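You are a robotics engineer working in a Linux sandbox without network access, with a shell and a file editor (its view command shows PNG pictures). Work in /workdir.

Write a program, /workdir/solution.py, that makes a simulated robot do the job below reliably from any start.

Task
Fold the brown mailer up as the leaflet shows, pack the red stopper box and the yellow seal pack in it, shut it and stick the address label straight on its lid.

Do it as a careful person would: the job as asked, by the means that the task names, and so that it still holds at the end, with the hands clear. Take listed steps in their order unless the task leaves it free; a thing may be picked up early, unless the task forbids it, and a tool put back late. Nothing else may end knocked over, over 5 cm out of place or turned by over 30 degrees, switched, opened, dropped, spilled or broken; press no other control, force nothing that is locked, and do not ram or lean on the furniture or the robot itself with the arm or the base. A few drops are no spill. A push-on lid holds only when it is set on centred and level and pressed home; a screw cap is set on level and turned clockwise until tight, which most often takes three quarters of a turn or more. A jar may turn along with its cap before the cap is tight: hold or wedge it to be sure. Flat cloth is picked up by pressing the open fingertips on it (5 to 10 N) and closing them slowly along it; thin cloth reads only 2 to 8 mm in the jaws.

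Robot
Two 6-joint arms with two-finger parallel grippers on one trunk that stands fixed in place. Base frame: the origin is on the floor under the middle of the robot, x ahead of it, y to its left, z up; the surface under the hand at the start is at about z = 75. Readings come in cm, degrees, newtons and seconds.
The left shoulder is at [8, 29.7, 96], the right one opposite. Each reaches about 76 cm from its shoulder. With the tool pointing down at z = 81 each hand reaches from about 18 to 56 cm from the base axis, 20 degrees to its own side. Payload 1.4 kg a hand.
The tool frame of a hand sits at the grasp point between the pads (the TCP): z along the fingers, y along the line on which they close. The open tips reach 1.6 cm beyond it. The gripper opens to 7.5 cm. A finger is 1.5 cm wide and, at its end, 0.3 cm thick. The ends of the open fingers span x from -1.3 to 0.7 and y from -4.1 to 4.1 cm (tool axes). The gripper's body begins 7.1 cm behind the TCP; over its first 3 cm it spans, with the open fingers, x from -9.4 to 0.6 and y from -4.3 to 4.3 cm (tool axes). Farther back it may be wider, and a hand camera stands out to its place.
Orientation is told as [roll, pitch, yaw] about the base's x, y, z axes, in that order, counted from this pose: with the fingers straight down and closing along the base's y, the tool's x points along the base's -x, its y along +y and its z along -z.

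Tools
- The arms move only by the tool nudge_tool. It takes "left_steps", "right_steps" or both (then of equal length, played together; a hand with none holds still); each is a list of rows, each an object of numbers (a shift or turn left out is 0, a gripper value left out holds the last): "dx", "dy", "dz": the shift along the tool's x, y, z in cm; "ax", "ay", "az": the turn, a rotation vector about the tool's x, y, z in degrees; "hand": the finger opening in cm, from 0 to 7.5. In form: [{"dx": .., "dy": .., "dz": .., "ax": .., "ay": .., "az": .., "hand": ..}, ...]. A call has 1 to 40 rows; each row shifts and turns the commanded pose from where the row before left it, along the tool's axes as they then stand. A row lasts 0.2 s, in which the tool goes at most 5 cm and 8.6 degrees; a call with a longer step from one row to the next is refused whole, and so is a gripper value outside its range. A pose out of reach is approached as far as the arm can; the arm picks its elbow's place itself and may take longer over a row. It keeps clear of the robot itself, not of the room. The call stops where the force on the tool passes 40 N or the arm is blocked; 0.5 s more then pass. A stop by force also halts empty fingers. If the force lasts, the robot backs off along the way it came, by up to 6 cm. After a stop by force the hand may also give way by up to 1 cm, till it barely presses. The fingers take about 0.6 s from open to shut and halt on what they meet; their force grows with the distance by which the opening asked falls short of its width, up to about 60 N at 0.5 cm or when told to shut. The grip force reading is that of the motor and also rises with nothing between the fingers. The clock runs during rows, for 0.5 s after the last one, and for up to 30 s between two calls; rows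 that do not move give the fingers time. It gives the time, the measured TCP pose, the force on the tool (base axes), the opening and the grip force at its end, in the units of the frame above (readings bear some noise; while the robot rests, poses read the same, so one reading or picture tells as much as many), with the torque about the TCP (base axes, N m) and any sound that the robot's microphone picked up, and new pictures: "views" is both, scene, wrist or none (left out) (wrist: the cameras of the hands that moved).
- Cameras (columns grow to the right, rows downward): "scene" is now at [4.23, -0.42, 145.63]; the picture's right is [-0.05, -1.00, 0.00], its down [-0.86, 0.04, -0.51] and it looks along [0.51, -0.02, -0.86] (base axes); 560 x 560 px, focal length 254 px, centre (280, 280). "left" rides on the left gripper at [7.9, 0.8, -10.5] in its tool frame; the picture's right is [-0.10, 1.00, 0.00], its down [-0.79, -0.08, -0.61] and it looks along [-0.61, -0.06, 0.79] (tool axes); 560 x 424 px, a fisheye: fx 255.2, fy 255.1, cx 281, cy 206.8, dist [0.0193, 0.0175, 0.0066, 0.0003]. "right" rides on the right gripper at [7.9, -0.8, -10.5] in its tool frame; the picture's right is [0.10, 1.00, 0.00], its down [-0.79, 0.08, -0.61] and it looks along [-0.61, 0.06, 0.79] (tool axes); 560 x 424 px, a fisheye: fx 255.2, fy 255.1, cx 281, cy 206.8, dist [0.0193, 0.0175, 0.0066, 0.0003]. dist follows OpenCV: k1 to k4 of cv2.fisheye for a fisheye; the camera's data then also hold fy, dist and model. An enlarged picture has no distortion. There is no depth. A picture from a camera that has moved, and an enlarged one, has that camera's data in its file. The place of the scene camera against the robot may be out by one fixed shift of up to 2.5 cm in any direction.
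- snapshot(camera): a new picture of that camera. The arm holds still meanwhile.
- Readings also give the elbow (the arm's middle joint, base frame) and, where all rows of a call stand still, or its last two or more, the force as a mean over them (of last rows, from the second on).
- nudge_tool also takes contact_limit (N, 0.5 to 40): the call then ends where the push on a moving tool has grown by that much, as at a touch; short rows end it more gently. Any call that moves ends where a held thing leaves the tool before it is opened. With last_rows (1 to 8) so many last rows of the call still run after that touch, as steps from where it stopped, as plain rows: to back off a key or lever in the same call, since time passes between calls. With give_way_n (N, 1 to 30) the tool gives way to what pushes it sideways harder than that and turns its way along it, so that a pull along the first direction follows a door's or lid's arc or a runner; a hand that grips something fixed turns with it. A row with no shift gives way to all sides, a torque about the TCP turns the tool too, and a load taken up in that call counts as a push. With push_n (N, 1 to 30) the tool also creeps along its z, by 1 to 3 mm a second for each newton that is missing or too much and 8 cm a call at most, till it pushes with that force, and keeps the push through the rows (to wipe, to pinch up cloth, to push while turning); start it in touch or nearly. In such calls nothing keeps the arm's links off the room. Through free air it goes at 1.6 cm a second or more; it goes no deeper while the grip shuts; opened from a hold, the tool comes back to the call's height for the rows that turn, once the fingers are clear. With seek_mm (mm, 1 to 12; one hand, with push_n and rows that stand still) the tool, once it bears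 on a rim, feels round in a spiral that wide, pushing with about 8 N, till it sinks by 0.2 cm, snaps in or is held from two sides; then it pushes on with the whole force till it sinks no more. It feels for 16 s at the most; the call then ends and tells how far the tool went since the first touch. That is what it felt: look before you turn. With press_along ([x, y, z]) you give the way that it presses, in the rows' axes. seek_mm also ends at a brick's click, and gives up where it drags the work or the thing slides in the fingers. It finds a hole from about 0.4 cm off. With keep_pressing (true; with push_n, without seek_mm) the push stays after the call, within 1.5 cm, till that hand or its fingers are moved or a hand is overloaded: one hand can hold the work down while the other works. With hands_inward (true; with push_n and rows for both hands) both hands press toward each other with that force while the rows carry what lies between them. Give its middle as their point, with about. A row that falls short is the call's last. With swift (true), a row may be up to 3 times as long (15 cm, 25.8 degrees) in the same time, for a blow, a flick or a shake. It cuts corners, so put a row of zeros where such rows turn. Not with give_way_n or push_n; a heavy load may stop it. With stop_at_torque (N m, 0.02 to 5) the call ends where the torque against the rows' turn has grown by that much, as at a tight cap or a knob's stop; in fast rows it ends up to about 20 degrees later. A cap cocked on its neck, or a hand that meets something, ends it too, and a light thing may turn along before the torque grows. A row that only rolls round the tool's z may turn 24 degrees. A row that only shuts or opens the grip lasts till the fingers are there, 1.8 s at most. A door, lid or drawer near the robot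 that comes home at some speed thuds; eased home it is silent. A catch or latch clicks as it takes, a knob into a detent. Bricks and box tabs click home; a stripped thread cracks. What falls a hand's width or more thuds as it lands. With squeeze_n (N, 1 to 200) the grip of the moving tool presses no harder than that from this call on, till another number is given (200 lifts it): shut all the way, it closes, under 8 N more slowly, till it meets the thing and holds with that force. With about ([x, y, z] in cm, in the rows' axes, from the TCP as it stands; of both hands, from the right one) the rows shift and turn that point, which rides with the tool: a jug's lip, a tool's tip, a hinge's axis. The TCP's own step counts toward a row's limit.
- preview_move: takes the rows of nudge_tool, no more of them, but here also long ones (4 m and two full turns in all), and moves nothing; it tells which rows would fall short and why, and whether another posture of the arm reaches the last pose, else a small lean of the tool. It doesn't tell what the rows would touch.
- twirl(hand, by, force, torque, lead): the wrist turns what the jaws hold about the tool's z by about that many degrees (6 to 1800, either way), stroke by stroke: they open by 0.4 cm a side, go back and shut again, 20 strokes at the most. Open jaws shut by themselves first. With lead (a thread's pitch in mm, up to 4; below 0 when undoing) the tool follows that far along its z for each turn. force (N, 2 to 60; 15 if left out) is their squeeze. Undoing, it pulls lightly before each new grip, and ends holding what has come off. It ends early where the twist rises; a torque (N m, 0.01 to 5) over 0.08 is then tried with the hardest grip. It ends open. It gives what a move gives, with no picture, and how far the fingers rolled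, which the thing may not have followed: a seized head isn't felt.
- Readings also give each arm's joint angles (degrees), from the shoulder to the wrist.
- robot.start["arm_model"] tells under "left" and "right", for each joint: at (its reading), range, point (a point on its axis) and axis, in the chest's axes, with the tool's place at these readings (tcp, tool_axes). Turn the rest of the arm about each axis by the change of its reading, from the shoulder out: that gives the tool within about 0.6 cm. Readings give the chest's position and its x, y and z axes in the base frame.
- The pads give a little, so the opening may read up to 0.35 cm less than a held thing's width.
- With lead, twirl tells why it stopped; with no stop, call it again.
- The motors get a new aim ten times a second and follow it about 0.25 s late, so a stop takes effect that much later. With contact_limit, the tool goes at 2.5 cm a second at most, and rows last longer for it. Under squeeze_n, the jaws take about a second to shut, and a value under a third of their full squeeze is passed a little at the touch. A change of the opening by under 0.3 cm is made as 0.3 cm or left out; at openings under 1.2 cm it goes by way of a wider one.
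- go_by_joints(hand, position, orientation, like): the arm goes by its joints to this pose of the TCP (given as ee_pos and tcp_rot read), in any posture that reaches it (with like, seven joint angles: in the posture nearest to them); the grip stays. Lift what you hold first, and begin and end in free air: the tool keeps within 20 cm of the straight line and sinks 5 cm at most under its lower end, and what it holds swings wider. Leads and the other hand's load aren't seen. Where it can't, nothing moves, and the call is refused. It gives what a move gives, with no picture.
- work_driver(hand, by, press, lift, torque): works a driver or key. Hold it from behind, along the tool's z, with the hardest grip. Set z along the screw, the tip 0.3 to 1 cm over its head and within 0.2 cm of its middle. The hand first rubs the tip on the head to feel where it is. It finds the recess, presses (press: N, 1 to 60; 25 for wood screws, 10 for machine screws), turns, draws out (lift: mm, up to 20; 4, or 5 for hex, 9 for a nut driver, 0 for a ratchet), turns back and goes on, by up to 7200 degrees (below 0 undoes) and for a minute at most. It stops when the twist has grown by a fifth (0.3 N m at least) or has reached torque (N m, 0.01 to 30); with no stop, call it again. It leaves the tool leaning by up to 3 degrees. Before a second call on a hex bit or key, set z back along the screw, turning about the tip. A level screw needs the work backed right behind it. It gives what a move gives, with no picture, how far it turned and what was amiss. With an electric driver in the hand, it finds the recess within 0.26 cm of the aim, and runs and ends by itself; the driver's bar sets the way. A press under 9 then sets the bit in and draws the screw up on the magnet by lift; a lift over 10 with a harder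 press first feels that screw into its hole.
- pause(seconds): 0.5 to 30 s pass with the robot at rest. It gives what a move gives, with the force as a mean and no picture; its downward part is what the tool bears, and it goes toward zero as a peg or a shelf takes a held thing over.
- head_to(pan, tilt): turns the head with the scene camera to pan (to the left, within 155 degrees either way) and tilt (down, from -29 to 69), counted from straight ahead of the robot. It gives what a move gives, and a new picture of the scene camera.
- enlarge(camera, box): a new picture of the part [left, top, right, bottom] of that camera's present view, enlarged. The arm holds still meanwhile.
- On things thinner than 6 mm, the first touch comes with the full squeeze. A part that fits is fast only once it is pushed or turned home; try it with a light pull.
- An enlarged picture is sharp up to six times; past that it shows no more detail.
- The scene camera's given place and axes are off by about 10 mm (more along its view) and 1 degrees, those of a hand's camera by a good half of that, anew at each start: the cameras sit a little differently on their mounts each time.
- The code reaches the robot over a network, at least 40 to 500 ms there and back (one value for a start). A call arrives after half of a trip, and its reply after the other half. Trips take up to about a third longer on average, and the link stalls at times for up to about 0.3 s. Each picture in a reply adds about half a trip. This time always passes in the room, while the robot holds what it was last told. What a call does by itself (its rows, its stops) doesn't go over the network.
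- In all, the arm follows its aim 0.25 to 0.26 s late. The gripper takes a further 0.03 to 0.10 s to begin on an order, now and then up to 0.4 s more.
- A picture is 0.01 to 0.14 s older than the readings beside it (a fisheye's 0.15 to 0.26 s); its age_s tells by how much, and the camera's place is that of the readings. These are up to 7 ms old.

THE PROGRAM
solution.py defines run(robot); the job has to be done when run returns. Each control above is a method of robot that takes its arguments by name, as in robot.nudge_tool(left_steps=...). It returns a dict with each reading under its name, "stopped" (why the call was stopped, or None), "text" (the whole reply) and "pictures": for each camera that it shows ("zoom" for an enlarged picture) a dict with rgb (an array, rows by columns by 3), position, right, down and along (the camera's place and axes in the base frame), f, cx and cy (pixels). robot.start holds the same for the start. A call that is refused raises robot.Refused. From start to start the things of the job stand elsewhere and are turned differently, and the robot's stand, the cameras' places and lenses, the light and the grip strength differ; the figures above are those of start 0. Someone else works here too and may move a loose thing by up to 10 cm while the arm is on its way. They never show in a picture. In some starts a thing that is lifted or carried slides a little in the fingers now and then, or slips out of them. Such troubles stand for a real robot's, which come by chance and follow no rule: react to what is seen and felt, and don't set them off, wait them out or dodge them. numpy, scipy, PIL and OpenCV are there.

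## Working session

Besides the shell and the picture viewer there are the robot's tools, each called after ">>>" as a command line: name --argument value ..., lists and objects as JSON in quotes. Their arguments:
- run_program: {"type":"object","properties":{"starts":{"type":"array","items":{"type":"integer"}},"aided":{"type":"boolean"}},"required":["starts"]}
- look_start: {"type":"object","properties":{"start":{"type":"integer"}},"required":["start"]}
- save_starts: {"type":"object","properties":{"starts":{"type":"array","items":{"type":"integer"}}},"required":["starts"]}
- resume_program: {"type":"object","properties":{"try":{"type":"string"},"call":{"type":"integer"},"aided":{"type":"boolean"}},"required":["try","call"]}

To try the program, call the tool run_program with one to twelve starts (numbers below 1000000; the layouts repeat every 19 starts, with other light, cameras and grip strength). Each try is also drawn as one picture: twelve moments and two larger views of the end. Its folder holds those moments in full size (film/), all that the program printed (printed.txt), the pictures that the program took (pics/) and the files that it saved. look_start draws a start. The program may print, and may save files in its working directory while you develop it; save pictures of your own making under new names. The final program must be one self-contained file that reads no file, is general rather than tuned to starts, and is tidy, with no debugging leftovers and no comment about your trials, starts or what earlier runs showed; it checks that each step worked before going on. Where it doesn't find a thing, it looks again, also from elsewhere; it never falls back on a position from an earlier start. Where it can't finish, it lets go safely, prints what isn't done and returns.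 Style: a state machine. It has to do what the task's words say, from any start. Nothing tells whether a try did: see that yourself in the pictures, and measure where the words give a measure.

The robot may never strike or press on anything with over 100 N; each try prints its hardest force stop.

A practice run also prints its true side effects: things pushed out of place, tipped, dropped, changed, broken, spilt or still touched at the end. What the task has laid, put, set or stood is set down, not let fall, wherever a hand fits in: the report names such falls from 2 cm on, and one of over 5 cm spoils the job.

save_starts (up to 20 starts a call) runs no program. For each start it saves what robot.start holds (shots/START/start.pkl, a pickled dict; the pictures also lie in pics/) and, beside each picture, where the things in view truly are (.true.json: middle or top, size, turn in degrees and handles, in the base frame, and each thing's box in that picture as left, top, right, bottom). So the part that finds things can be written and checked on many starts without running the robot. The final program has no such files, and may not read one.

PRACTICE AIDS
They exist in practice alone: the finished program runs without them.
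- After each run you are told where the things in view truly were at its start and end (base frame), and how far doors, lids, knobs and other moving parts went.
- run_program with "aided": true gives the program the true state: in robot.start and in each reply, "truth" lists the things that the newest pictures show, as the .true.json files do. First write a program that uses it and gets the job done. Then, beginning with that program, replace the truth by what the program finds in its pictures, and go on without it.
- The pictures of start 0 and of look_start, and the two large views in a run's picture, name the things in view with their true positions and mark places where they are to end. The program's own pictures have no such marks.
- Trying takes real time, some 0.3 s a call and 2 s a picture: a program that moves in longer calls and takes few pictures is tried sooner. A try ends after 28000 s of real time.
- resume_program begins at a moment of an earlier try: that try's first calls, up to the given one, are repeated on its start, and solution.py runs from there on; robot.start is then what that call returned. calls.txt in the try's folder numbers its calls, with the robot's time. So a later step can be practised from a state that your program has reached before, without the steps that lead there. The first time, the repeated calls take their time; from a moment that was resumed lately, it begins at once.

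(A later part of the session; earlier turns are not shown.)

View /tmp/a.png

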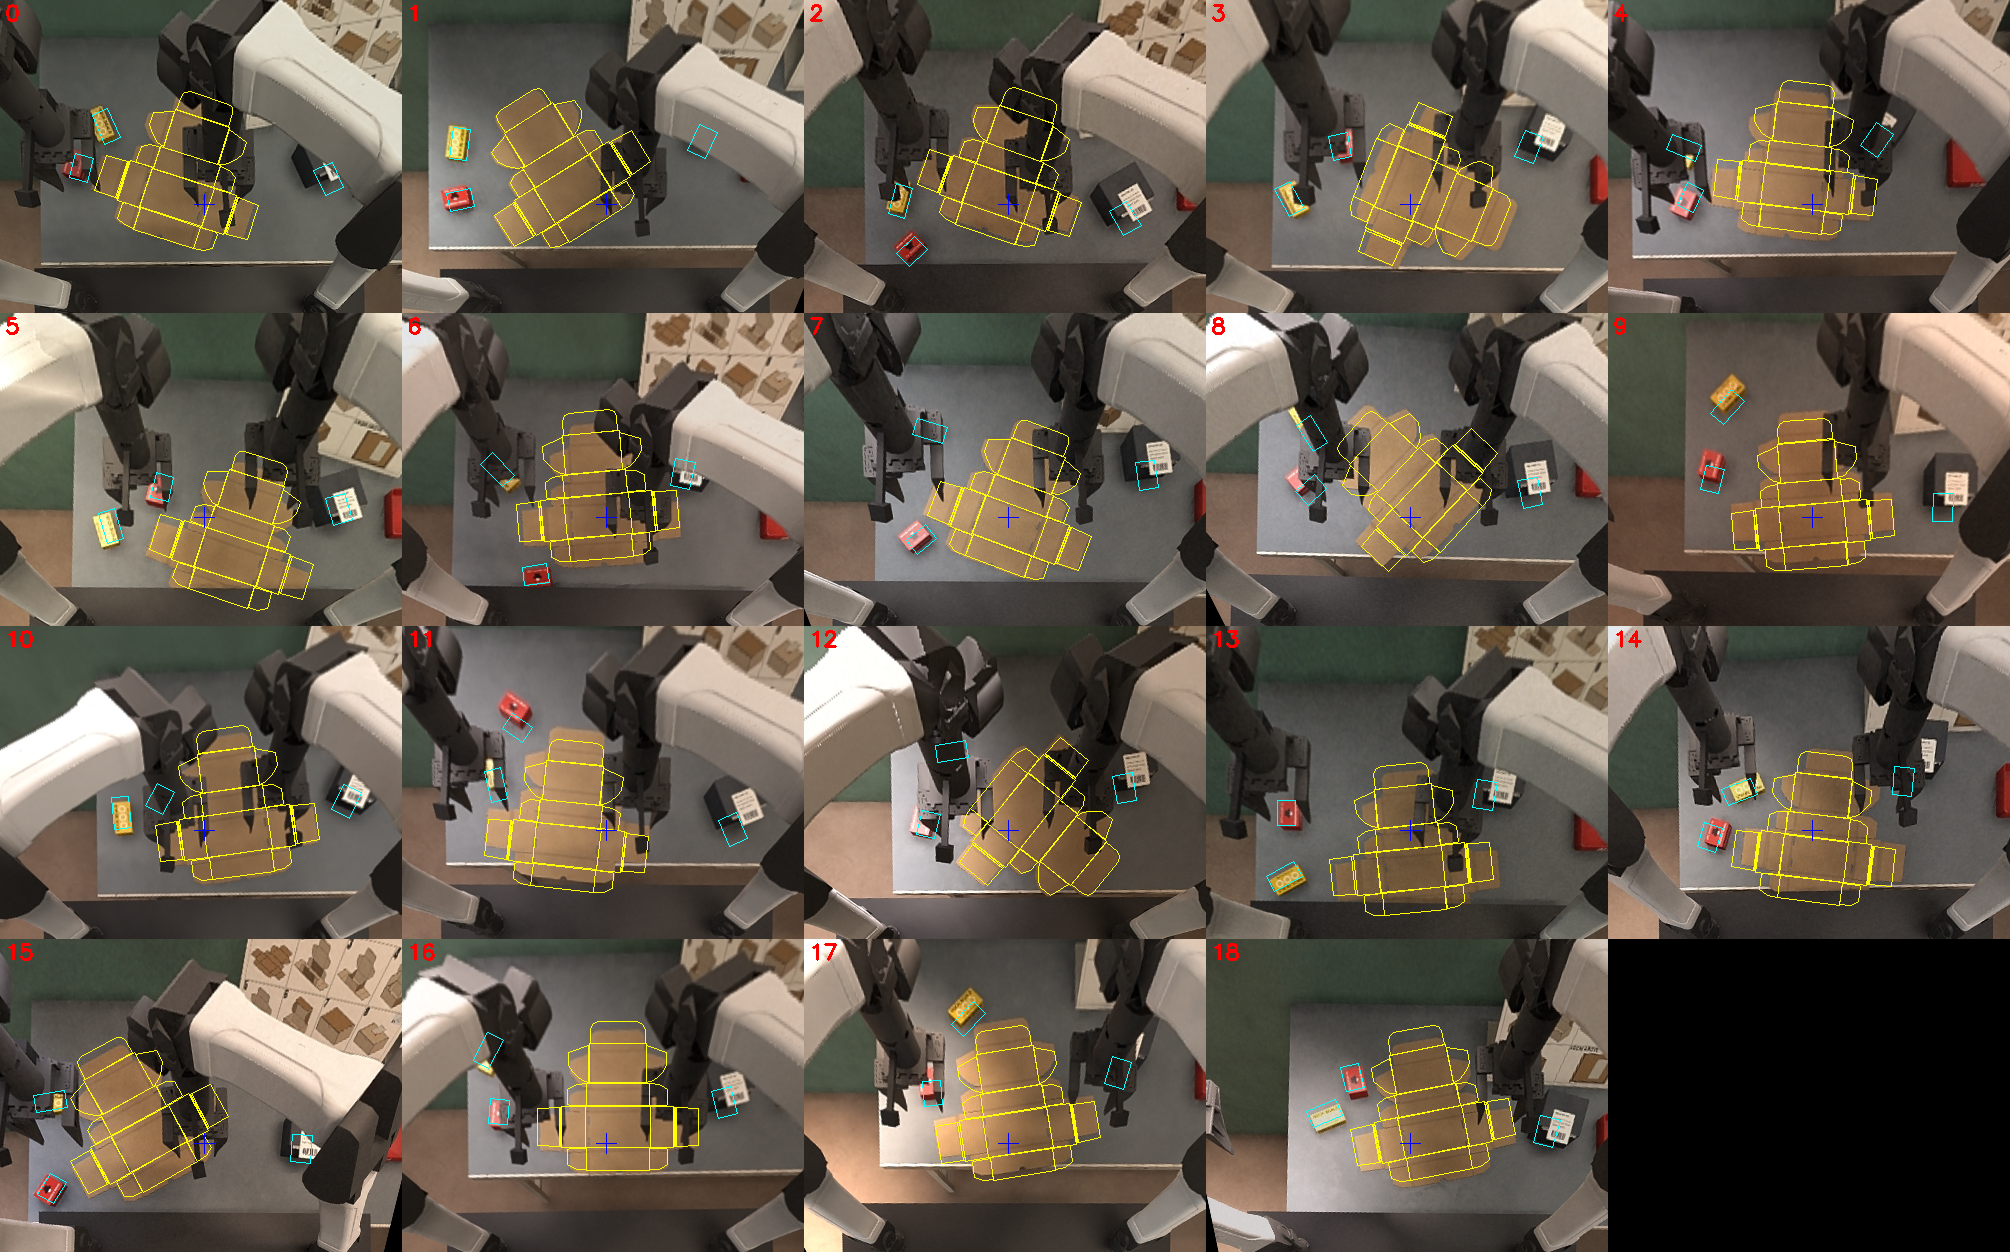

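```bash
cd /workdir; ls; ls dev; wc -l dev/*.py
```

```text
dev
geo.py
kin.py
pics
runs
shots
solution.py
start0
blank.png
core.py
e1.py
e2.py
e3.py
e4.py
exp0.py
fitg.py
fitg2.py
fitk.py
fp.py
guard.py
mont.py
rect.py
sim.py
t3.py
t_kin.py
top.py
  102 dev/core.py
   11 dev/e1.py
   45 dev/e2.py
   67 dev/e3.py
   38 dev/e4.py
   76 dev/exp0.py
   55 dev/fitg.py
   19 dev/fitg2.py
   22 dev/fitk.py
    1 dev/fp.py
   37 dev/guard.py
   18 dev/mont.py
   15 dev/rect.py
  148 dev/sim.py
    7 dev/t3.py
   11 dev/t_kin.py
   19 dev/top.py
  691 total
```

```bash
cd /workdir/dev; cat core.py exp0.py fp.py e3.py
```

```text
import numpy as np
import cv2
from scipy.spatial.transform import Rotation
from scipy.optimize import least_squares
from scipy import ndimage

SIDE = {"left": 1, "right": -1}
OTHER = {"left": "right", "right": "left"}
DOWN = np.diag([-1.0, 1.0, -1.0])
EX, EY, EZ = np.eye(3)


def vec(*a):
    return np.array(a, float)


def unit(v):
    return np.asarray(v, float) / np.linalg.norm(v)


def turn(axis, degrees):
    return Rotation.from_rotvec(np.asarray(axis, float) * np.radians(degrees)).as_matrix()


def rotvec(R):
    return Rotation.from_matrix(R).as_rotvec(degrees=True)


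def from_rotvec(v):
    return Rotation.from_rotvec(v, degrees=True).as_matrix()


def from_rpy(rpy):
    return Rotation.from_euler("xyz", rpy, degrees=True).as_matrix() @ DOWN


def to_rpy(R):
    return Rotation.from_matrix(R @ DOWN).as_euler("xyz", degrees=True)


def wrap(a):
    return (a + 180.0) % 360.0 - 180.0


def axes(z, x):
    """Tool axes with the fingers along z and the tool's x as near to x as can be."""
    z = unit(z)
    x = unit(np.asarray(x, float) - z * np.dot(x, z))
    return np.column_stack([x, np.cross(z, x), z])


JOINT_LOW = vec(-148, -88, 2, -88, 2, -118)
JOINT_HIGH = vec(173, 118, 175, 88, 178, 118)


def joints_for(hand, p, R):
    """Joint angles that put the TCP at p with axes R, and the least room (degrees) to a limit."""
    s = SIDE[hand]
    w = p - 16.63 * R[:, 2] - 4.4 * R[:, 0] - vec(6, 30 * s, 96)
    az = np.arctan2(w[1], w[0])
    radial, lateral = vec(np.cos(az), np.sin(az), 0), vec(-np.sin(az), np.cos(az), 0)
    z = R[:, 2]
    q6 = np.arccos(np.clip(-s * z @ lateral, -1, 1))
    pitch = np.arctan2(z @ radial, z[2]) % (2 * np.pi)
    x0 = radial * np.cos(pitch) - EZ * np.sin(pitch)
    q7 = s * np.arctan2(-np.cross(x0, R[:, 0]) @ z, x0 @ R[:, 0])
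    r, h = w @ radial - 2 - 7.4 * np.sin(pitch), w[2] - 7.4 * np.cos(pitch)
    upper, fore, bend = 26.4, np.hypot(24.5, 6), np.arctan2(6, 24.5)
    d = np.hypot(r, h)
    c = (d * d - upper ** 2 - fore ** 2) / (2 * upper * fore)
    elbow = np.arccos(np.clip(c, -1, 1))
    q2 = np.arctan2(r, h) - np.arctan2(fore * np.sin(elbow), upper + fore * np.cos(elbow))
    q4 = elbow + bend
    q = np.degrees([-s * az, q2, q4, pitch - q2 - q4, q6, q7])
    room = min((q - JOINT_LOW).min(), (JOINT_HIGH - q).min(), (upper + fore - d) * 10)
    return q, room


def chain(hand, q):
    """Points on and axes of the six joints, and the TCP's place and axes."""
    s = SIDE[hand]
    steps = (vec(6, 30 * s, 96), vec(2, 0, 0), vec(0, 0, 26.4), vec(-6, 0, 24.5), vec(0, 0, 7.4), vec(0, 0, 0))
    hinges = (-s * EZ, EY, EY, EY, -s * EX, EY)
    p, R, points, dirs = np.zeros(3), np.eye(3), [], []
    for step, hinge, angle in zip(steps, hinges, q):
        p = p + R @ step
        points.append(p)
        dirs.append(R @ hinge)
        R = R @ turn(hinge, angle)
    return np.array(points), np.array(dirs), p + R @ vec(4.4, -16.63 * s, 0), R @ axes(-s * EY, EX)


STIFFNESS = vec(80, 80, 80, 10, 10, 10)


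def pushing(hand, p, R, force, point):
    """The pose to ask for, so that the soft arm stands at (p, R) and pushes with force at point."""
    q, _ = joints_for(hand, p, R)
    points, dirs, p0, R0 = chain(hand, q)
    torque = np.cross(dirs, (point - points) / 100) @ force
    _, _, p1, R1 = chain(hand, q + np.degrees(torque / STIFFNESS))
    return p + p1 - p0, R1 @ R0.T @ R
import pickle,time
class Rig:
    def __init__(s,robot):
        s.robot=robot;s.now=robot.start;s.log=[]
        s.cmd={h:s.pose(h) for h in SIDE}
    def pose(s,h): return np.array(s.now[h+'_ee_pos']),from_rpy(s.now[h+'_tcp_rot'])
    def call(s,name,**k):
        t=time.time()
        s.now=getattr(s.robot,name)(**k)
        s.log.append((name,k,s.now,time.time()-t))
        return s.now
    def note(s,*a): print(*a,file=open('log.txt','a'))
    def save(s): pickle.dump(s.log,open('log.pkl','wb'))
    def move(s,goals,speed=3.0,spin=7.0,**opt):
        # goals: hand -> list of (p,R,opening)
        m=max(len(g) for g in goals.values());rows={h:[] for h in goals}
        for k in range(m):
            n=1
            for h,g in goals.items():
                if k<len(g):
                    p,R=s.cmd[h];n=max(n,np.linalg.norm(g[k][0]-p)/speed,np.linalg.norm(rotvec(R.T@g[k][1]))/spin)
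            n=int(np.ceil(n))
            for h,g in goals.items():
                p,R=s.cmd[h];p1,R1,o=g[k] if k<len(g) else (p,R,None)
                rv=rotvec(R.T@R1)/n
                for i in range(n):
                    d=R.T@(p1-p)/n
                    row=dict(zip(('dx','dy','dz','ax','ay','az'),map(float,np.r_[d,rv])))
                    if o is not None: row['hand']=float(o)
                    rows[h].append(row);R=R@from_rotvec(rv)
                s.cmd[h]=(np.array(p1,float),R1)
        N=len(next(iter(rows.values())))
        for i in range(0,N,40):
            r=s.call('nudge_tool',**{h+'_steps':v[i:i+40] for h,v in rows.items()},**opt)
            short=[v for k,v in r.items() if 'out of reach' in k]
            if r['stopped'] or short:
                print('STOPPED',len(s.log),r['stopped'],short)
                for h in goals: s.cmd[h]=s.pose(h)
                break
        for h in goals:
            p,R=s.pose(h)
            s.note(len(s.log),h,'t',r['time'],'at',np.round(p,2),'err',np.round(p-s.cmd[h][0],2),np.round(rotvec(R@s.cmd[h][1].T),1),'F',r[h+'_ft_force'],'o',r[h+'_opening'],'room',round(joints_for(h,p,R)[1]))
        return r
    def zoom(s,p,size,cam='scene'):
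        c=s.scene;d=np.array(p)-c['position']
        u=c['cx']+c['f']*(d@c['right'])/(d@c['along']);v=c['cy']+c['f']*(d@c['down'])/(d@c['along'])
        k=size/2*c['f']/(d@c['along'])
        return s.call('enlarge',camera='scene',box=[int(u-k),int(v-k),int(u-k)+int(2*k),int(v-k)+int(2*k)])
    def head(s,pan,tilt): s.scene=s.call('head_to',pan=pan,tilt=tilt)['pictures']['scene']
    def jpath(s,h,p,R,o=None,start=None):
        p0,R0=start or s.cmd[h]
        q0,_=joints_for(h,p0,R0);q1,room=joints_for(h,p,R)
        if room<1: print('NOT REACHABLE',h,p,np.round(q1))
        n=max(1,int(np.abs(q1-q0).max()/5))
        while True:
            out=[chain(h,q0+(q1-q0)*k/n)[2:] for k in range(n+1)]
            if all(np.linalg.norm(a[0]-b[0])<2.9 and np.linalg.norm(rotvec(a[1].T@b[1]))<6.9 for a,b in zip(out,out[1:])): break
            n+=1
        return [(a,b,o) for a,b in out[1:-1]]+[(np.array(p,float),R,o)]
    def truth(s):
        out=[]
        for t in s.now.get('truth',[]):
            n=t['name'].replace('brown mailer','').strip()
            if 'now' in t:
                if abs(t['now'])>0.5: out.append('%s %.0f'%(n,t['now']))
            elif n=='': out.append('M %s %s %s'%(t['centre'],t['yaw'],t['tilt']))
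        s.note('   T',len(s.log),'; '.join(out))
TIP=vec(0,0,1.6)
def at(tip,R,o=None,off=TIP): return (np.array(tip,float)-R@off,R,o)
def push(h,tip,R,F,o=None,off=TIP):
    p,R=pushing(h,np.array(tip,float)-R@off,R,np.array(F,float),np.array(tip,float));return p,R,o
def frame(g):
    th={t['name'].replace('brown mailer','').strip():t for t in g.now['truth']}
    m=th[''];a=m['yaw']+90
    return vec(*m['centre'][:2],75.0),turn(EZ,a)
def best(h,p,Rs): return max(Rs,key=lambda R:joints_for(h,p-R@TIP,R)[1])
FP={220.8: 0, 280.3: 1, 209.7: 2, 210.2: 3, 252.5: 4, 210.1: 5, 275.5: 6, 212.2: 7}
def leaned(h,e,out,lean,flip=None):
    ax=np.cross(out,EZ)
    Rs=[turn(ax,-lean)@axes(-EZ,s*ax) for s in (1,-1)]
    return best(h,e,Rs) if flip is None else Rs[flip]
def lift(g,h,H,out,L,Fr,Ft,top,follow=.7,lean=7,flip=None,speed=.6):
    ax=np.cross(out,EZ);e=H+out*L
    R0=leaned(h,e,out,lean,flip);s=np.sign(R0[:,1]@out);o=7.5;off=TIP+vec(0,s*3.75,0)
    g.note('----- lift',h,L,Fr,Ft,top,follow)
    g.move({h:g.jpath(h,*at(e+out*1.3+EZ*9,R0,o,off))+[at(e+out*1.3+EZ*1.2,R0,o,off)]})
    g.move({h:[push(h,e+out*1.3-EZ*.12,R0,-3*EZ,o,off),push(h,e-EZ*.12,R0,-3*EZ-out*Fr,o,off)]},speed=0.5)
    a0=0
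    for a in top:
        W=[]
        for b in np.linspace(a0,a,4)[1:]:
            T=turn(ax,b);W.append(push(h,H+T@out*L+EZ*.2,turn(ax,b*follow)@R0,T@(-out*Fr+EZ*Ft),o,off))
        g.move({h:W},speed=speed);a0=a
        g.zoom(H,30);g.truth()
    T=turn(ax,a)
    g.move({h:[at(H+T@out*(L+1.5),turn(ax,a*follow)@R0,o,off),at(H+T@out*(L+2.5)+out*2,R0,o,off)]})
    g.zoom(H,30);g.truth()
def sweep(g,h,H,out,L,rho,F,angles,flip=None,lean=35):
    ax=np.cross(out,EZ);e=H+out*L
    R=leaned(h,e,out,lean,flip)
    g.note('----- sweep',h,L,rho)
    g.move({h:[at(e+out*2+EZ*4,R,0),at(e+out*1.5+EZ*1,R,0)]})
    g.move({h:[at(e+out*1+EZ*.1,R,0),at(H+out*rho+EZ*.2,R,0)]},speed=.8)
    a0=5
    for a in angles:
        W=[]
        for b in np.linspace(a0,a,6)[1:]:
            T=turn(ax,b);W.append(push(h,H+T@(out*rho-EZ*.3),turn(ax,max(0,b-100)*.7)@R,T@EZ*F,0))
        g.move({h:W},speed=1);g.zoom(H,30);g.truth()
        a0=a*.5-10
        g.move({h:[at(H+turn(ax,b)@(out*rho-EZ*.3),R,0) for b in np.linspace(a,a0,5)[1:]]},speed=1)
        g.zoom(H,30);g.truth()
    g.call('pause',seconds=5);g.zoom(H,30);g.truth()
def hold(g,h,c,R,F=20,o=7.5):
    g.move({h:g.jpath(h,*at(c+EZ*12,R,o))+[at(c+EZ*1.5,R,o)]})
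    g.move({h:[at(c,R,o),push(h,c,R,-F*EZ,o)]},speed=0.6)
def drag(g,h,c,M,c1,M1,F=8):
    R=M@DOWN;k=vec(3,0,.25);a=c+M@k;b=c1+M1@k
    g.move({h:g.jpath(h,*at(a+EZ*12,R,7.5))+[at(a+EZ*1.5,R,7.5)]})
    g.move({h:[at(a,R),push(h,a,R,-F*EZ)]},speed=0.6)
    g.move({h:[push(h,b,M1@DOWN,-F*EZ+unit(b-a)*F*.4)]},speed=1)
    g.move({h:[at(b,M1@DOWN),at(b+EZ*10,M1@DOWN)]},speed=1.5)
    g.zoom(b,50);g.truth()
def run(robot,V=None):
    if V is None: V=FP[robot.start['pictures']['scene']['f']]
    g=Rig(robot)
    g.head(0,65)
    c,M=frame(g)
    g.move({'left':g.jpath('left',vec(28,32,95),DOWN,7.5)})
    if V==1:
        drag(g,'right',c,M,vec(43,0,75),np.eye(3));c,M=frame(g)
    u,v=M[:,0],M[:,1]
    B=lambda a,b,z=0.12:c+M@vec(a,b,z)
    if V==0:
        hold(g,'right',B(9,-7,.25),turn(u,15)@M@from_rpy([0,0,0]),o=0,F=15)
        lift(g,'left',B(9,9.48),v,5.6,5,1,(20,40))
        sweep(g,'left',B(9,9.48),v,5.6,4.2,1.2,(60,90,115,140,165))
    if V==1:
        hold(g,'right',B(5.3,1,.25),turn(u,15)@M@from_rpy([0,0,90]),o=0,F=15)
        lift(g,'left',B(-6.15,6),-u,7,6,2,(15,28,42),follow=.2)
        g.move({'right':[at(B(5.3,1,5),g.cmd['right'][1],7.5)]})
        hold(g,'right',B(0,-13,.25),turn(u,15)@M@from_rpy([0,0,90]),F=15)
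        sweep(g,'left',B(-6.15,6),-u,7,5.3,2.5,(60,90,110,130),lean=30)
    g.save()
```

```bash
cd /workdir/dev; cat sim.py t3.py guard.py
```

```text
"""Own rough replica of robot + blank, same call interface as the real robot."""
import mujoco, numpy as np, cv2
from core import *
from guard import body_room,arm_room
T=.25
def prism(name,pts,z0=-T/2,z1=T/2):
    v=[(a/100,b/100,z/100) for a,b in pts for z in (z0,z1)]
    return '<mesh name="%s" vertex="%s"/>'%(name,' '.join('%g %g %g'%p for p in v))
def rect(u0,u1,v0,v1): return [(u0,v0),(u1,v0),(u1,v1),(u0,v1)]
def panels():
    P={}  # name: parent, hinge point(u,v), axis, outline, hinge length
    P['front wall']=('',(-6.15,0),(0,1,0),rect(-13.15,-6.3,-9.5,9.5),19)
    P['back wall']=('',(6.15,0),(0,-1,0),rect(6.3,13.23,-9.5,9.5),19)
    P['lid']=('back wall',(13.23,0),(0,-1,0),rect(13.3,25.24,-8.7,8.7),17.4)
    P['tuck flap']=('lid',(25.24,0),(0,-1,0),[(25.3,-8.25),(29.6,-8.25),(31.1,-7.6),(31.8,-6.05),(31.8,6.05),(31.1,7.6),(29.6,8.25),(25.3,8.25)],16.5)
    for h,s in SIDE.items():
        m=lambda L:[(a,s*b) for a,b in L]
        ear=[(6.45,9.55),(6.45,14.75),(6.8,15.1),(11.4,15.1),(12.8,12.65),(13,9.55)]
        P[h+' front ear']=('front wall',(-9,s*9.48),(s,0,0),m([(-a,b) for a,b in ear]),6.5)
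        P[h+' back ear']=('back wall',(9,s*9.48),(s,0,0),m(ear),6.5)
        P[h+' outer wall']=('',(0,s*9.83),(s,0,0),m(rect(-6.27,6.27,9.9,16.92)),12.3)
        P[h+' wall top']=(h+' outer wall',(0,s*16.92),(s,0,0),m(rect(-5.85,5.85,17.05,17.47)),11.7)
        P[h+' inner wall']=(h+' wall top',(0,s*17.6),(s,0,0),m([(-5.85,17.7),(5.85,17.7),(5.55,24.35),(-5.55,24.35)]),11.7)
        P[h+' lid wing']=('lid',(19,s*8.7),(s,0,0),m([(13.5,8.75),(14.1,10.7),(15.3,12.2),(16.9,13.7),(18.6,14.85),(22.4,14.85),(24.55,8.75)]),11)
    return P
P=panels()
def f3(v,k=100): return ' '.join('%g'%(x/k) for x in v)
class Sim:
    class Refused(Exception): pass
    def __init__(s,c=(36,0),yaw=0,mu=.8,mut=.5,kk=.022,back=20,items=(),extra='',seed=0,err=0,hi=170,load=0):
        s.back=back;rng=np.random.default_rng(seed);A=[];names=[]
        def body(n):
            par,hp,ax,out,L=P[n];pp=P[par][1] if par else (0,0);id=n.replace(' ','_')
            A.append(prism(id,[(a-hp[0],b-hp[1]) for a,b in out]))
            top=100 if ('wall top' in n or 'inner' in n) else hi
            return '<body name="%s" pos="%s"><joint name="%s" axis="%s" stiffness="%g" damping="%g" armature="2e-5" range="-90 %g"/><geom class="card" type="mesh" mesh="%s"/>%s</body>'%(id,f3((hp[0]-pp[0],hp[1]-pp[1],0)),id,f3(ax,1),kk*L,kk*L*.02,top,id,''.join(body(k) for k in P if P[k][0]==n))
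        blank='<body name="blank" pos="%s" euler="0 0 %g"><freejoint/><geom class="card" type="box" size="%s"/>%s</body>'%(f3((c[0],c[1],75.125)),yaw,f3((6.15,9.75,T/2)),''.join(body(k) for k in P if P[k][0]==''))
        arms='';act='';eq=''
        sec=[(1.6,-.5,.5,.15),(1.5,-.68,.6,.26),(-1.2,-3.4,.6,.75),(-5.9,-8.1,.6,2.8),(-7.1,-9.3,.6,2.8)]
        for sg in (1,-1):
            for nm,idx in (('a',(0,1,2)),('b',(2,3,4))):
                v=[(x,sg*y,sec[i][0]) for i in idx for x in sec[i][1:3] for y in ((.04,.04+sec[i][3]) if i==0 else (0,sec[i][3]))]
                A.append('<mesh name="f%s%d" vertex="%s"/>'%(nm,sg+1,' '.join(f3(p) for p in v)))
        for h,sg in SIDE.items():
            steps=((6,30*sg,96),(2,0,0),(0,0,26.4),(-6,0,24.5),(0,0,7.4),(0,0,0));hs=(-sg*EZ,EY,EY,EY,-sg*EX,EY)
            ct='contype="%d" conaffinity="%d"'%((2,5) if sg>0 else (4,3))
            G=['','<geom type="capsule" fromto="0 0 0.05 0 0 .264" size=".035" %s rgba=".9 .9 .9 1" mass="1"/>'%ct,'<geom type="capsule" fromto="-.06 0 0.02 -.06 0 .245" size=".033" %s rgba=".9 .9 .9 1" mass="1"/>'%ct,'<geom type="capsule" fromto="0 0 0 0 0 .074" size=".038" %s rgba=".3 .3 .3 1" mass=".4"/>'%ct,'','']
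            x=''
            for i in range(6):
                x+='<body name="%s%d" pos="%s" gravcomp="1"><inertial pos="0 0 %g" mass="%g" diaginertia=".002 .002 .002"/><joint name="%s%d" axis="%s" armature="%g" damping="%g" frictionloss="%g"/>%s'%(h,i,f3(steps[i]),(0,.13,.12,.04,0,0)[i],(.3,1.2,1,.4,.3,.1)[i],h,i,f3(hs[i],1),.03 if i<3 else .003,6 if i<3 else .7,.45 if i<3 else .06,G[i])
                act+='<position joint="%s%d" kp="%g"/>'%(h,i,STIFFNESS[i])
            R=axes(-sg*EY,EX)@from_rotvec(rng.normal(0,1,3)*2*err);q=Rotation.from_matrix(R).as_quat(scalar_first=True)
            col='rgba="%s 1"'%('.35 .35 .55' if sg>0 else '.35 .5 .35')
            x+='<body name="%s" pos="%s" quat="%s" gravcomp="1">'%(h,f3(vec(4.4,-16.63*sg,0)+rng.normal(0,1,3)*.15*err),f3(q,1))
            x+='<geom name="%s body" type="box" pos="%s" size="%s" mass=".3" %s %s/>'%(h,f3((-4.4,0,-8.4)),f3((5,4.3,1.3)),ct,col)
            x+='<geom name="%s motor" type="capsule" fromto="%s %s" size=".03" mass=".3" %s %s/>'%(h,f3((-4.4,0,-11)),f3((-4.4,0,-17)),ct,col)
            x+='<geom name="%s stalk" type="capsule" fromto="%s %s" size=".007" mass=".01" %s %s/>'%(h,f3((0,0,-11)),f3((8.5,.8*sg,-11.5)),ct,col)
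            x+='<geom name="%s cam" type="box" pos="%s" euler="0 -37 0" size="%s" mass=".03" %s %s/>'%(h,f3((8.7,.8*sg,-11.5)),f3((1.8,1.8,1.5)),ct,col)
            for k in (1,-1):
                x+='<body gravcomp="1"><joint name="%sf%d" type="slide" axis="0 %d 0" range="0 .0375" damping="300" armature="1"/>'%(h,k+1,k)+''.join('<geom name="%s finger%s%d" type="mesh" mesh="f%s%d" mass=".03" friction="%g .003 .0001" condim="4" priority="1" %s %s/>'%(h,n,k+1,n,k+1,mu,ct,col) for n in 'ab')+'</body>'
            arms+=x+'</body>'*7
            act+='<position joint="%sf2" kp="48000" forcerange="-120 120"/>'%h
            eq+='<joint joint1="%sf0" joint2="%sf2" solref=".004 1"/>'%(h,h)
        xml='''<mujoco><option timestep="0.001" cone="elliptic" impratio="10" integrator="implicitfast"/><default><geom solref=".004 1" solimp=".98 .995 .001" friction="%g"/><default class="card"><geom density="%g" rgba=".8 .6 .35 1"/></default></default><asset>%s</asset><worldbody><geom name="table" type="plane" pos="0 0 .75" size="1 1 .1" rgba=".6 .6 .62 1"/>%s%s%s</worldbody><equality>%s</equality><actuator>%s</actuator></mujoco>'''%(mut,160,''.join(A),blank,arms,extra,eq,act)
        s.m=m=mujoco.MjModel.from_xml_string(xml);s.d=d=mujoco.MjData(m)
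        m.body_mass[m.body('blank').id]+=load
        s.adr=np.array([m.joint(n.replace(' ','_')).qposadr[0] for n in P])
        s.j={h:np.array([m.joint('%s%d'%(h,i)).qposadr[0] for i in range(6)]) for h in SIDE}
        s.a={'left':0,'right':7};s.cmd={};s.open={};s.frames=[];s.film=0;s.touch={};s.view=dict(az=200,el=35,size=50)
        for h,sg in SIDE.items(): s.put(h,vec(28,25*sg,97),DOWN,7.5)
        s.start=s.reply()
    def put(s,h,p,R,o):
        q=np.radians(joints_for(h,p,R)[0]);d=s.d;d.qpos[s.j[h]]=q;d.ctrl[s.a[h]:s.a[h]+7]=np.r_[q,o/200]
        for k in (0,2): d.qpos[s.m.joint('%sf%d'%(h,k)).qposadr[0]]=o/200
        s.cmd[h]=(p,R);s.open[h]=o;mujoco.mj_forward(s.m,d)
    def fold(s,**k):
        for n,a in k.items():
            for i,name in enumerate(P):
                if name.endswith(n.replace('_',' ')): s.d.qpos[s.adr[i]]=s.m.qpos_spring[s.adr[i]]=np.radians(a)
        mujoco.mj_forward(s.m,s.d);s.start=s.reply()
    def run(s,t,to=None):
        m,d=s.m,s.d;n=max(1,int(round(t/.02)));c0=d.ctrl.copy();y=np.radians(s.back)
        for i in range(n):
            if to is not None:
                d.ctrl[:]=c0+(to-c0)*(i+1)/n
            mujoco.mj_step(m,d,20)
            q=d.qpos[s.adr];m.qpos_spring[s.adr]=np.clip(m.qpos_spring[s.adr],q-y,q+y)
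            if i%5==0:
                f=np.zeros(6)
                for k in range(d.ncon):
                    c=d.contact[k];a,b=[m.geom(g).name or m.body(m.geom_bodyid[g]).name for g in c.geom]
                    if any(m.geom_contype[g]>1 for g in c.geom):
                        mujoco.mj_contactForce(m,d,k,f);key=tuple(sorted(x[:-1] if 'finger' in x else x for x in (a,b)));s.touch[key]=max(s.touch.get(key,0),f[0])
    def reply(s):
        d=s.d;r={'time':round(d.time,1),'stopped':None,'text':'','pictures':{}}
        for h in SIDE:
            q=np.degrees(d.qpos[s.j[h]]);pts,dirs,p,R=chain(h,q)
            J=np.c_[np.cross(dirs,(p-pts)/100),dirs];w=np.linalg.lstsq(J,STIFFNESS*(np.radians(q)-d.ctrl[s.a[h]:s.a[h]+6]),rcond=None)[0]
            r.update({h+'_ee_pos':list(np.round(p,2)),h+'_tcp_rot':list(to_rpy(R)),h+'_ft_force':np.round(w[:3],1).tolist(),h+'_moment':np.round(w[3:],2).tolist(),h+'_opening':round(200*d.joint(h+'f2').qpos[0],2),h+'_grasp_force':0})
        b=d.body('blank');R=b.xmat.reshape(3,3)
        r['truth']=[dict(name='brown mailer',centre=np.round(b.xpos*100,1).tolist(),yaw=round(np.degrees(np.arctan2(R[1,0],R[0,0]))-90),tilt=round(np.degrees(np.arccos(min(1,R[2,2])))))]+[dict(name='brown mailer '+n,now=np.degrees(d.qpos[a])) for n,a in zip(P,s.adr)]
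        return r
    def nudge_tool(s,left_steps=None,right_steps=None,squeeze_n=None,**k):
        rows={h:r for h,r in (('left',left_steps),('right',right_steps)) if r};short={}
        if squeeze_n:
            for h in rows: s.m.actuator_forcerange[s.a[h]+6]=np.array([-2,2])*min(60,squeeze_n)
        for i in range(len(next(iter(rows.values())))):
            to=s.d.ctrl.copy();t=.2
            for h,rr in rows.items():
                w=rr[i];p,R=s.cmd[h];dp=vec(*[w.get(k,0) for k in ('dx','dy','dz')]);dr=vec(*[w.get(k,0) for k in ('ax','ay','az')])
                if np.linalg.norm(dp)>5 or np.linalg.norm(dr)>8.6: raise s.Refused('long row')
                p=p+R@dp;R=R@from_rotvec(dr);q,room=joints_for(h,p,R)
                if room<-2: short[h+' hand out of reach']=(np.round(p,1).tolist(),np.round(q).tolist());continue
                s.cmd[h]=(p,R);to[s.a[h]:s.a[h]+6]=np.radians(q)
                if 'hand' in w:
                    o=w['hand']
                    if o!=s.open[h] and not dp.any() and not dr.any(): t=.8
                    s.open[h]=o;s.d.ctrl[s.a[h]+6]=to[s.a[h]+6]=o/200 if o>0 else -.002
            if i%2==0 or i==len(rr)-1:
                for h in rows:
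                    d,k=body_room(h,*s.cmd[h])
                    if d<0: key=('!GUARD '+h,'-'.join(k));s.touch[key]=max(s.touch.get(key,0),-d*10+.3)
                d,k=arm_room(s.cmd['left'],s.cmd['right'],s.open['left'],s.open['right'])
                if d<2: key=('!ARMS','-'.join(k));s.touch[key]=max(s.touch.get(key,0),(2-d)*10+.3)
            s.run(t,to)
            if s.film and i%s.film==0: s.shot()
            if short: break
        s.run(.5);r=s.reply();r.update(short);return r
    def pause(s,seconds): s.run(seconds);return s.reply()
    def head_to(s,**k):
        r=s.reply();r['pictures']['scene']=dict(position=vec(4,0,146),right=-EY,down=vec(-.86,0,-.51),along=vec(.51,0,-.86),f=250,cx=280,cy=280);return r
    def enlarge(s,**k): s.shot();return s.reply()
    def draw(s,az=200,el=35,size=50,at=None,n=330):
        m,d=s.m,s.d;c=(d.body('blank').xpos*100+EZ*6) if at is None else np.array(at,float)
        a,e=np.radians([az,el]);w=-vec(np.cos(a)*np.cos(e),np.sin(a)*np.cos(e),np.sin(e));r=unit(np.cross(w,EZ));dn=np.cross(w,r)
        D=150;g=(np.arange(n)/n-.5)*size/D;V=w+g[None,:,None]*r+g[:,None,None]*dn;V=V.reshape(-1,3);V/=np.linalg.norm(V,axis=1)[:,None]
        gid=np.zeros(n*n,np.int32);dist=np.zeros(n*n);N=np.zeros(n*n*3)
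        mujoco.mj_multiRay(m,d,(c-w*D)/100,V.ravel(),None,1,-1,gid,dist,N,n*n,10)
        sh=.55+.45*np.abs(N.reshape(-1,3)@unit(vec(-.3,.45,.85)));im=(m.geom_rgba[gid,:3]*sh[:,None]*255).reshape(n,n,3);G=gid.reshape(n,n)
        im[(G!=np.roll(G,1,0))|(G!=np.roll(G,1,1))]*=.55
        return np.ascontiguousarray(im.astype(np.uint8))
    def shot(s,label='',**k):
        im=s.draw(**{**s.view,**k});cv2.putText(im,'%.1f %s'%(s.d.time,label),(3,12),0,.42,(255,255,0));s.frames.append(im)
    def sheet(s,cols=4,sl=slice(None),out='/tmp/a.png'):
        F=s.frames[sl];F=F+[np.zeros_like(F[0])]*(-len(F)%cols)
        cv2.imwrite(out,np.vstack([np.hstack(F[i:i+cols]) for i in range(0,len(F),cols)])[:,:,::-1])
    def touched(s):
        t=', '.join('%s|%s %.0f'%(a,b,f) for (a,b),f in s.touch.items() if f>.2);s.touch={};return t
import sys,os
from sim import *
exec(open('exp0.py').read());exec(open(sys.argv[1]).read())
S=Sim(c=(35.9,-.1),yaw=5)
Rig.note=lambda s,*a:print(*a,S.touched()) if (a[0]=='   T' or len(sys.argv)>3) else None
Rig.save=lambda s:None
t=time.time();run(S,int(sys.argv[2]));print(time.time()-t,S.d.time);S.sheet(5)
from fitg import parts,segd
from core import *
def feats(h,poses):
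    A=parts(h,poses);n=len(poses);F={};s=SIDE[h]
    rep=lambda *a:np.tile(vec(*a),(n,1))
    B=dict(trunk=(rep(0,0,20),rep(0,0,140)),base=(rep(6,30*s,86),rep(6,30*s,96)),upper=A['upper'])
    t=np.linspace(0,1,5)[:,None,None]
    for a in A:
        if a=='upper': continue
        g=a.rstrip('12')
        def put(b,d): F[g,b]=np.minimum(F.get((g,b),1e9),d)
        for b in B:
            if not (a=='fore' and b=='upper'): put(b,segd(*A[a],*B[b]))
        p=A[a][0]+t*(A[a][1]-A[a][0]);dx=p[...,0]-13.5;dz=p[...,2]-84
        put('deck',(np.hypot(np.maximum(dx,0),np.maximum(dz,0))+np.minimum(np.maximum(dx,dz),0)).min(0))
    return F
if __name__=='__main__':
    import pickle,re,collections
    ok=[];bad=[]
    for W,r in pickle.load(open('../runs/016_start9/prev.pkl','rb')):
        ms=re.findall(r'(left|right) hand would fall short: row (\d+)[^(]*\(row \d+: ([^;]*);',r)
        n=len(W['left']);first=min([int(m[1]) for m in ms]+[n+1])
        ok+=W['left'][max(7,first-6):first-1]
        if ms and 'body' in ms[0][2] and first>8: bad.append(W['left'][first-1])
    Fo,Fb=feats('left',ok),feats('left',bad)
    lo={k:np.percentile(Fo[k],.3) for k in Fo};m=np.array([Fb[k]-lo[k] for k in Fo]);K=list(Fo);c=collections.Counter(m.argmin(0))
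    for i,n in c.most_common(): print(K[i],n,'least ok %.1f'%lo[K[i]],np.round(np.percentile(m[i][m.argmin(0)==i],[0,25,50,75,100]),1))
    un=np.where(m.min(0)>2.5)[0];print(len(un))
    for i in un[:14]: print(np.round(bad[i][0]),np.round(to_rpy(bad[i][1])),np.round(joints_for('left',*bad[i])[0]))
LIM={('f','deck'):4.3,('b','deck'):6.3,('cam','deck'):4.5,('w','deck'):4.8,('link','deck'):7,('fore','deck'):9,('motor','deck'):7,('cam','base'):8,('f','base'):9.3,('b','base'):9.3,('w','base'):9.3,('link','base'):10,('cam','upper'):6.2,('f','upper'):8,('w','upper'):8,('b','upper'):8,('motor','upper'):9.5,('link','upper'):9.2}
def body_room(h,p,R):
    F=feats(h,[(p,R)]);k=min(LIM,key=lambda k:F[k][0]-LIM[k]);return F[k][0]-LIM[k],k
RAD=dict(upper=3.5,fore=3.5,link=3.8,motor=3,cam=2.3,f=1,w=1,b=1.3)
def arm_room(L,R,ol=7.5,orr=7.5):
    A,B=parts('left',[L],ol),parts('right',[R],orr);ka,kb=list(A),list(B)
    a=np.array([A[k][:,0] for k in ka]);b=np.array([B[k][:,0] for k in kb]);i,j=np.meshgrid(range(len(ka)),range(len(kb)),indexing='ij');i,j=i.ravel(),j.ravel()
    r=np.array([RAD[k.rstrip('12')] for k in ka]);d=segd(a[i,0],a[i,1],b[j,0],b[j,1])-r[i]-r[j];m=d.argmin();return d[m],(ka[i[m]],kb[j[m]])
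```

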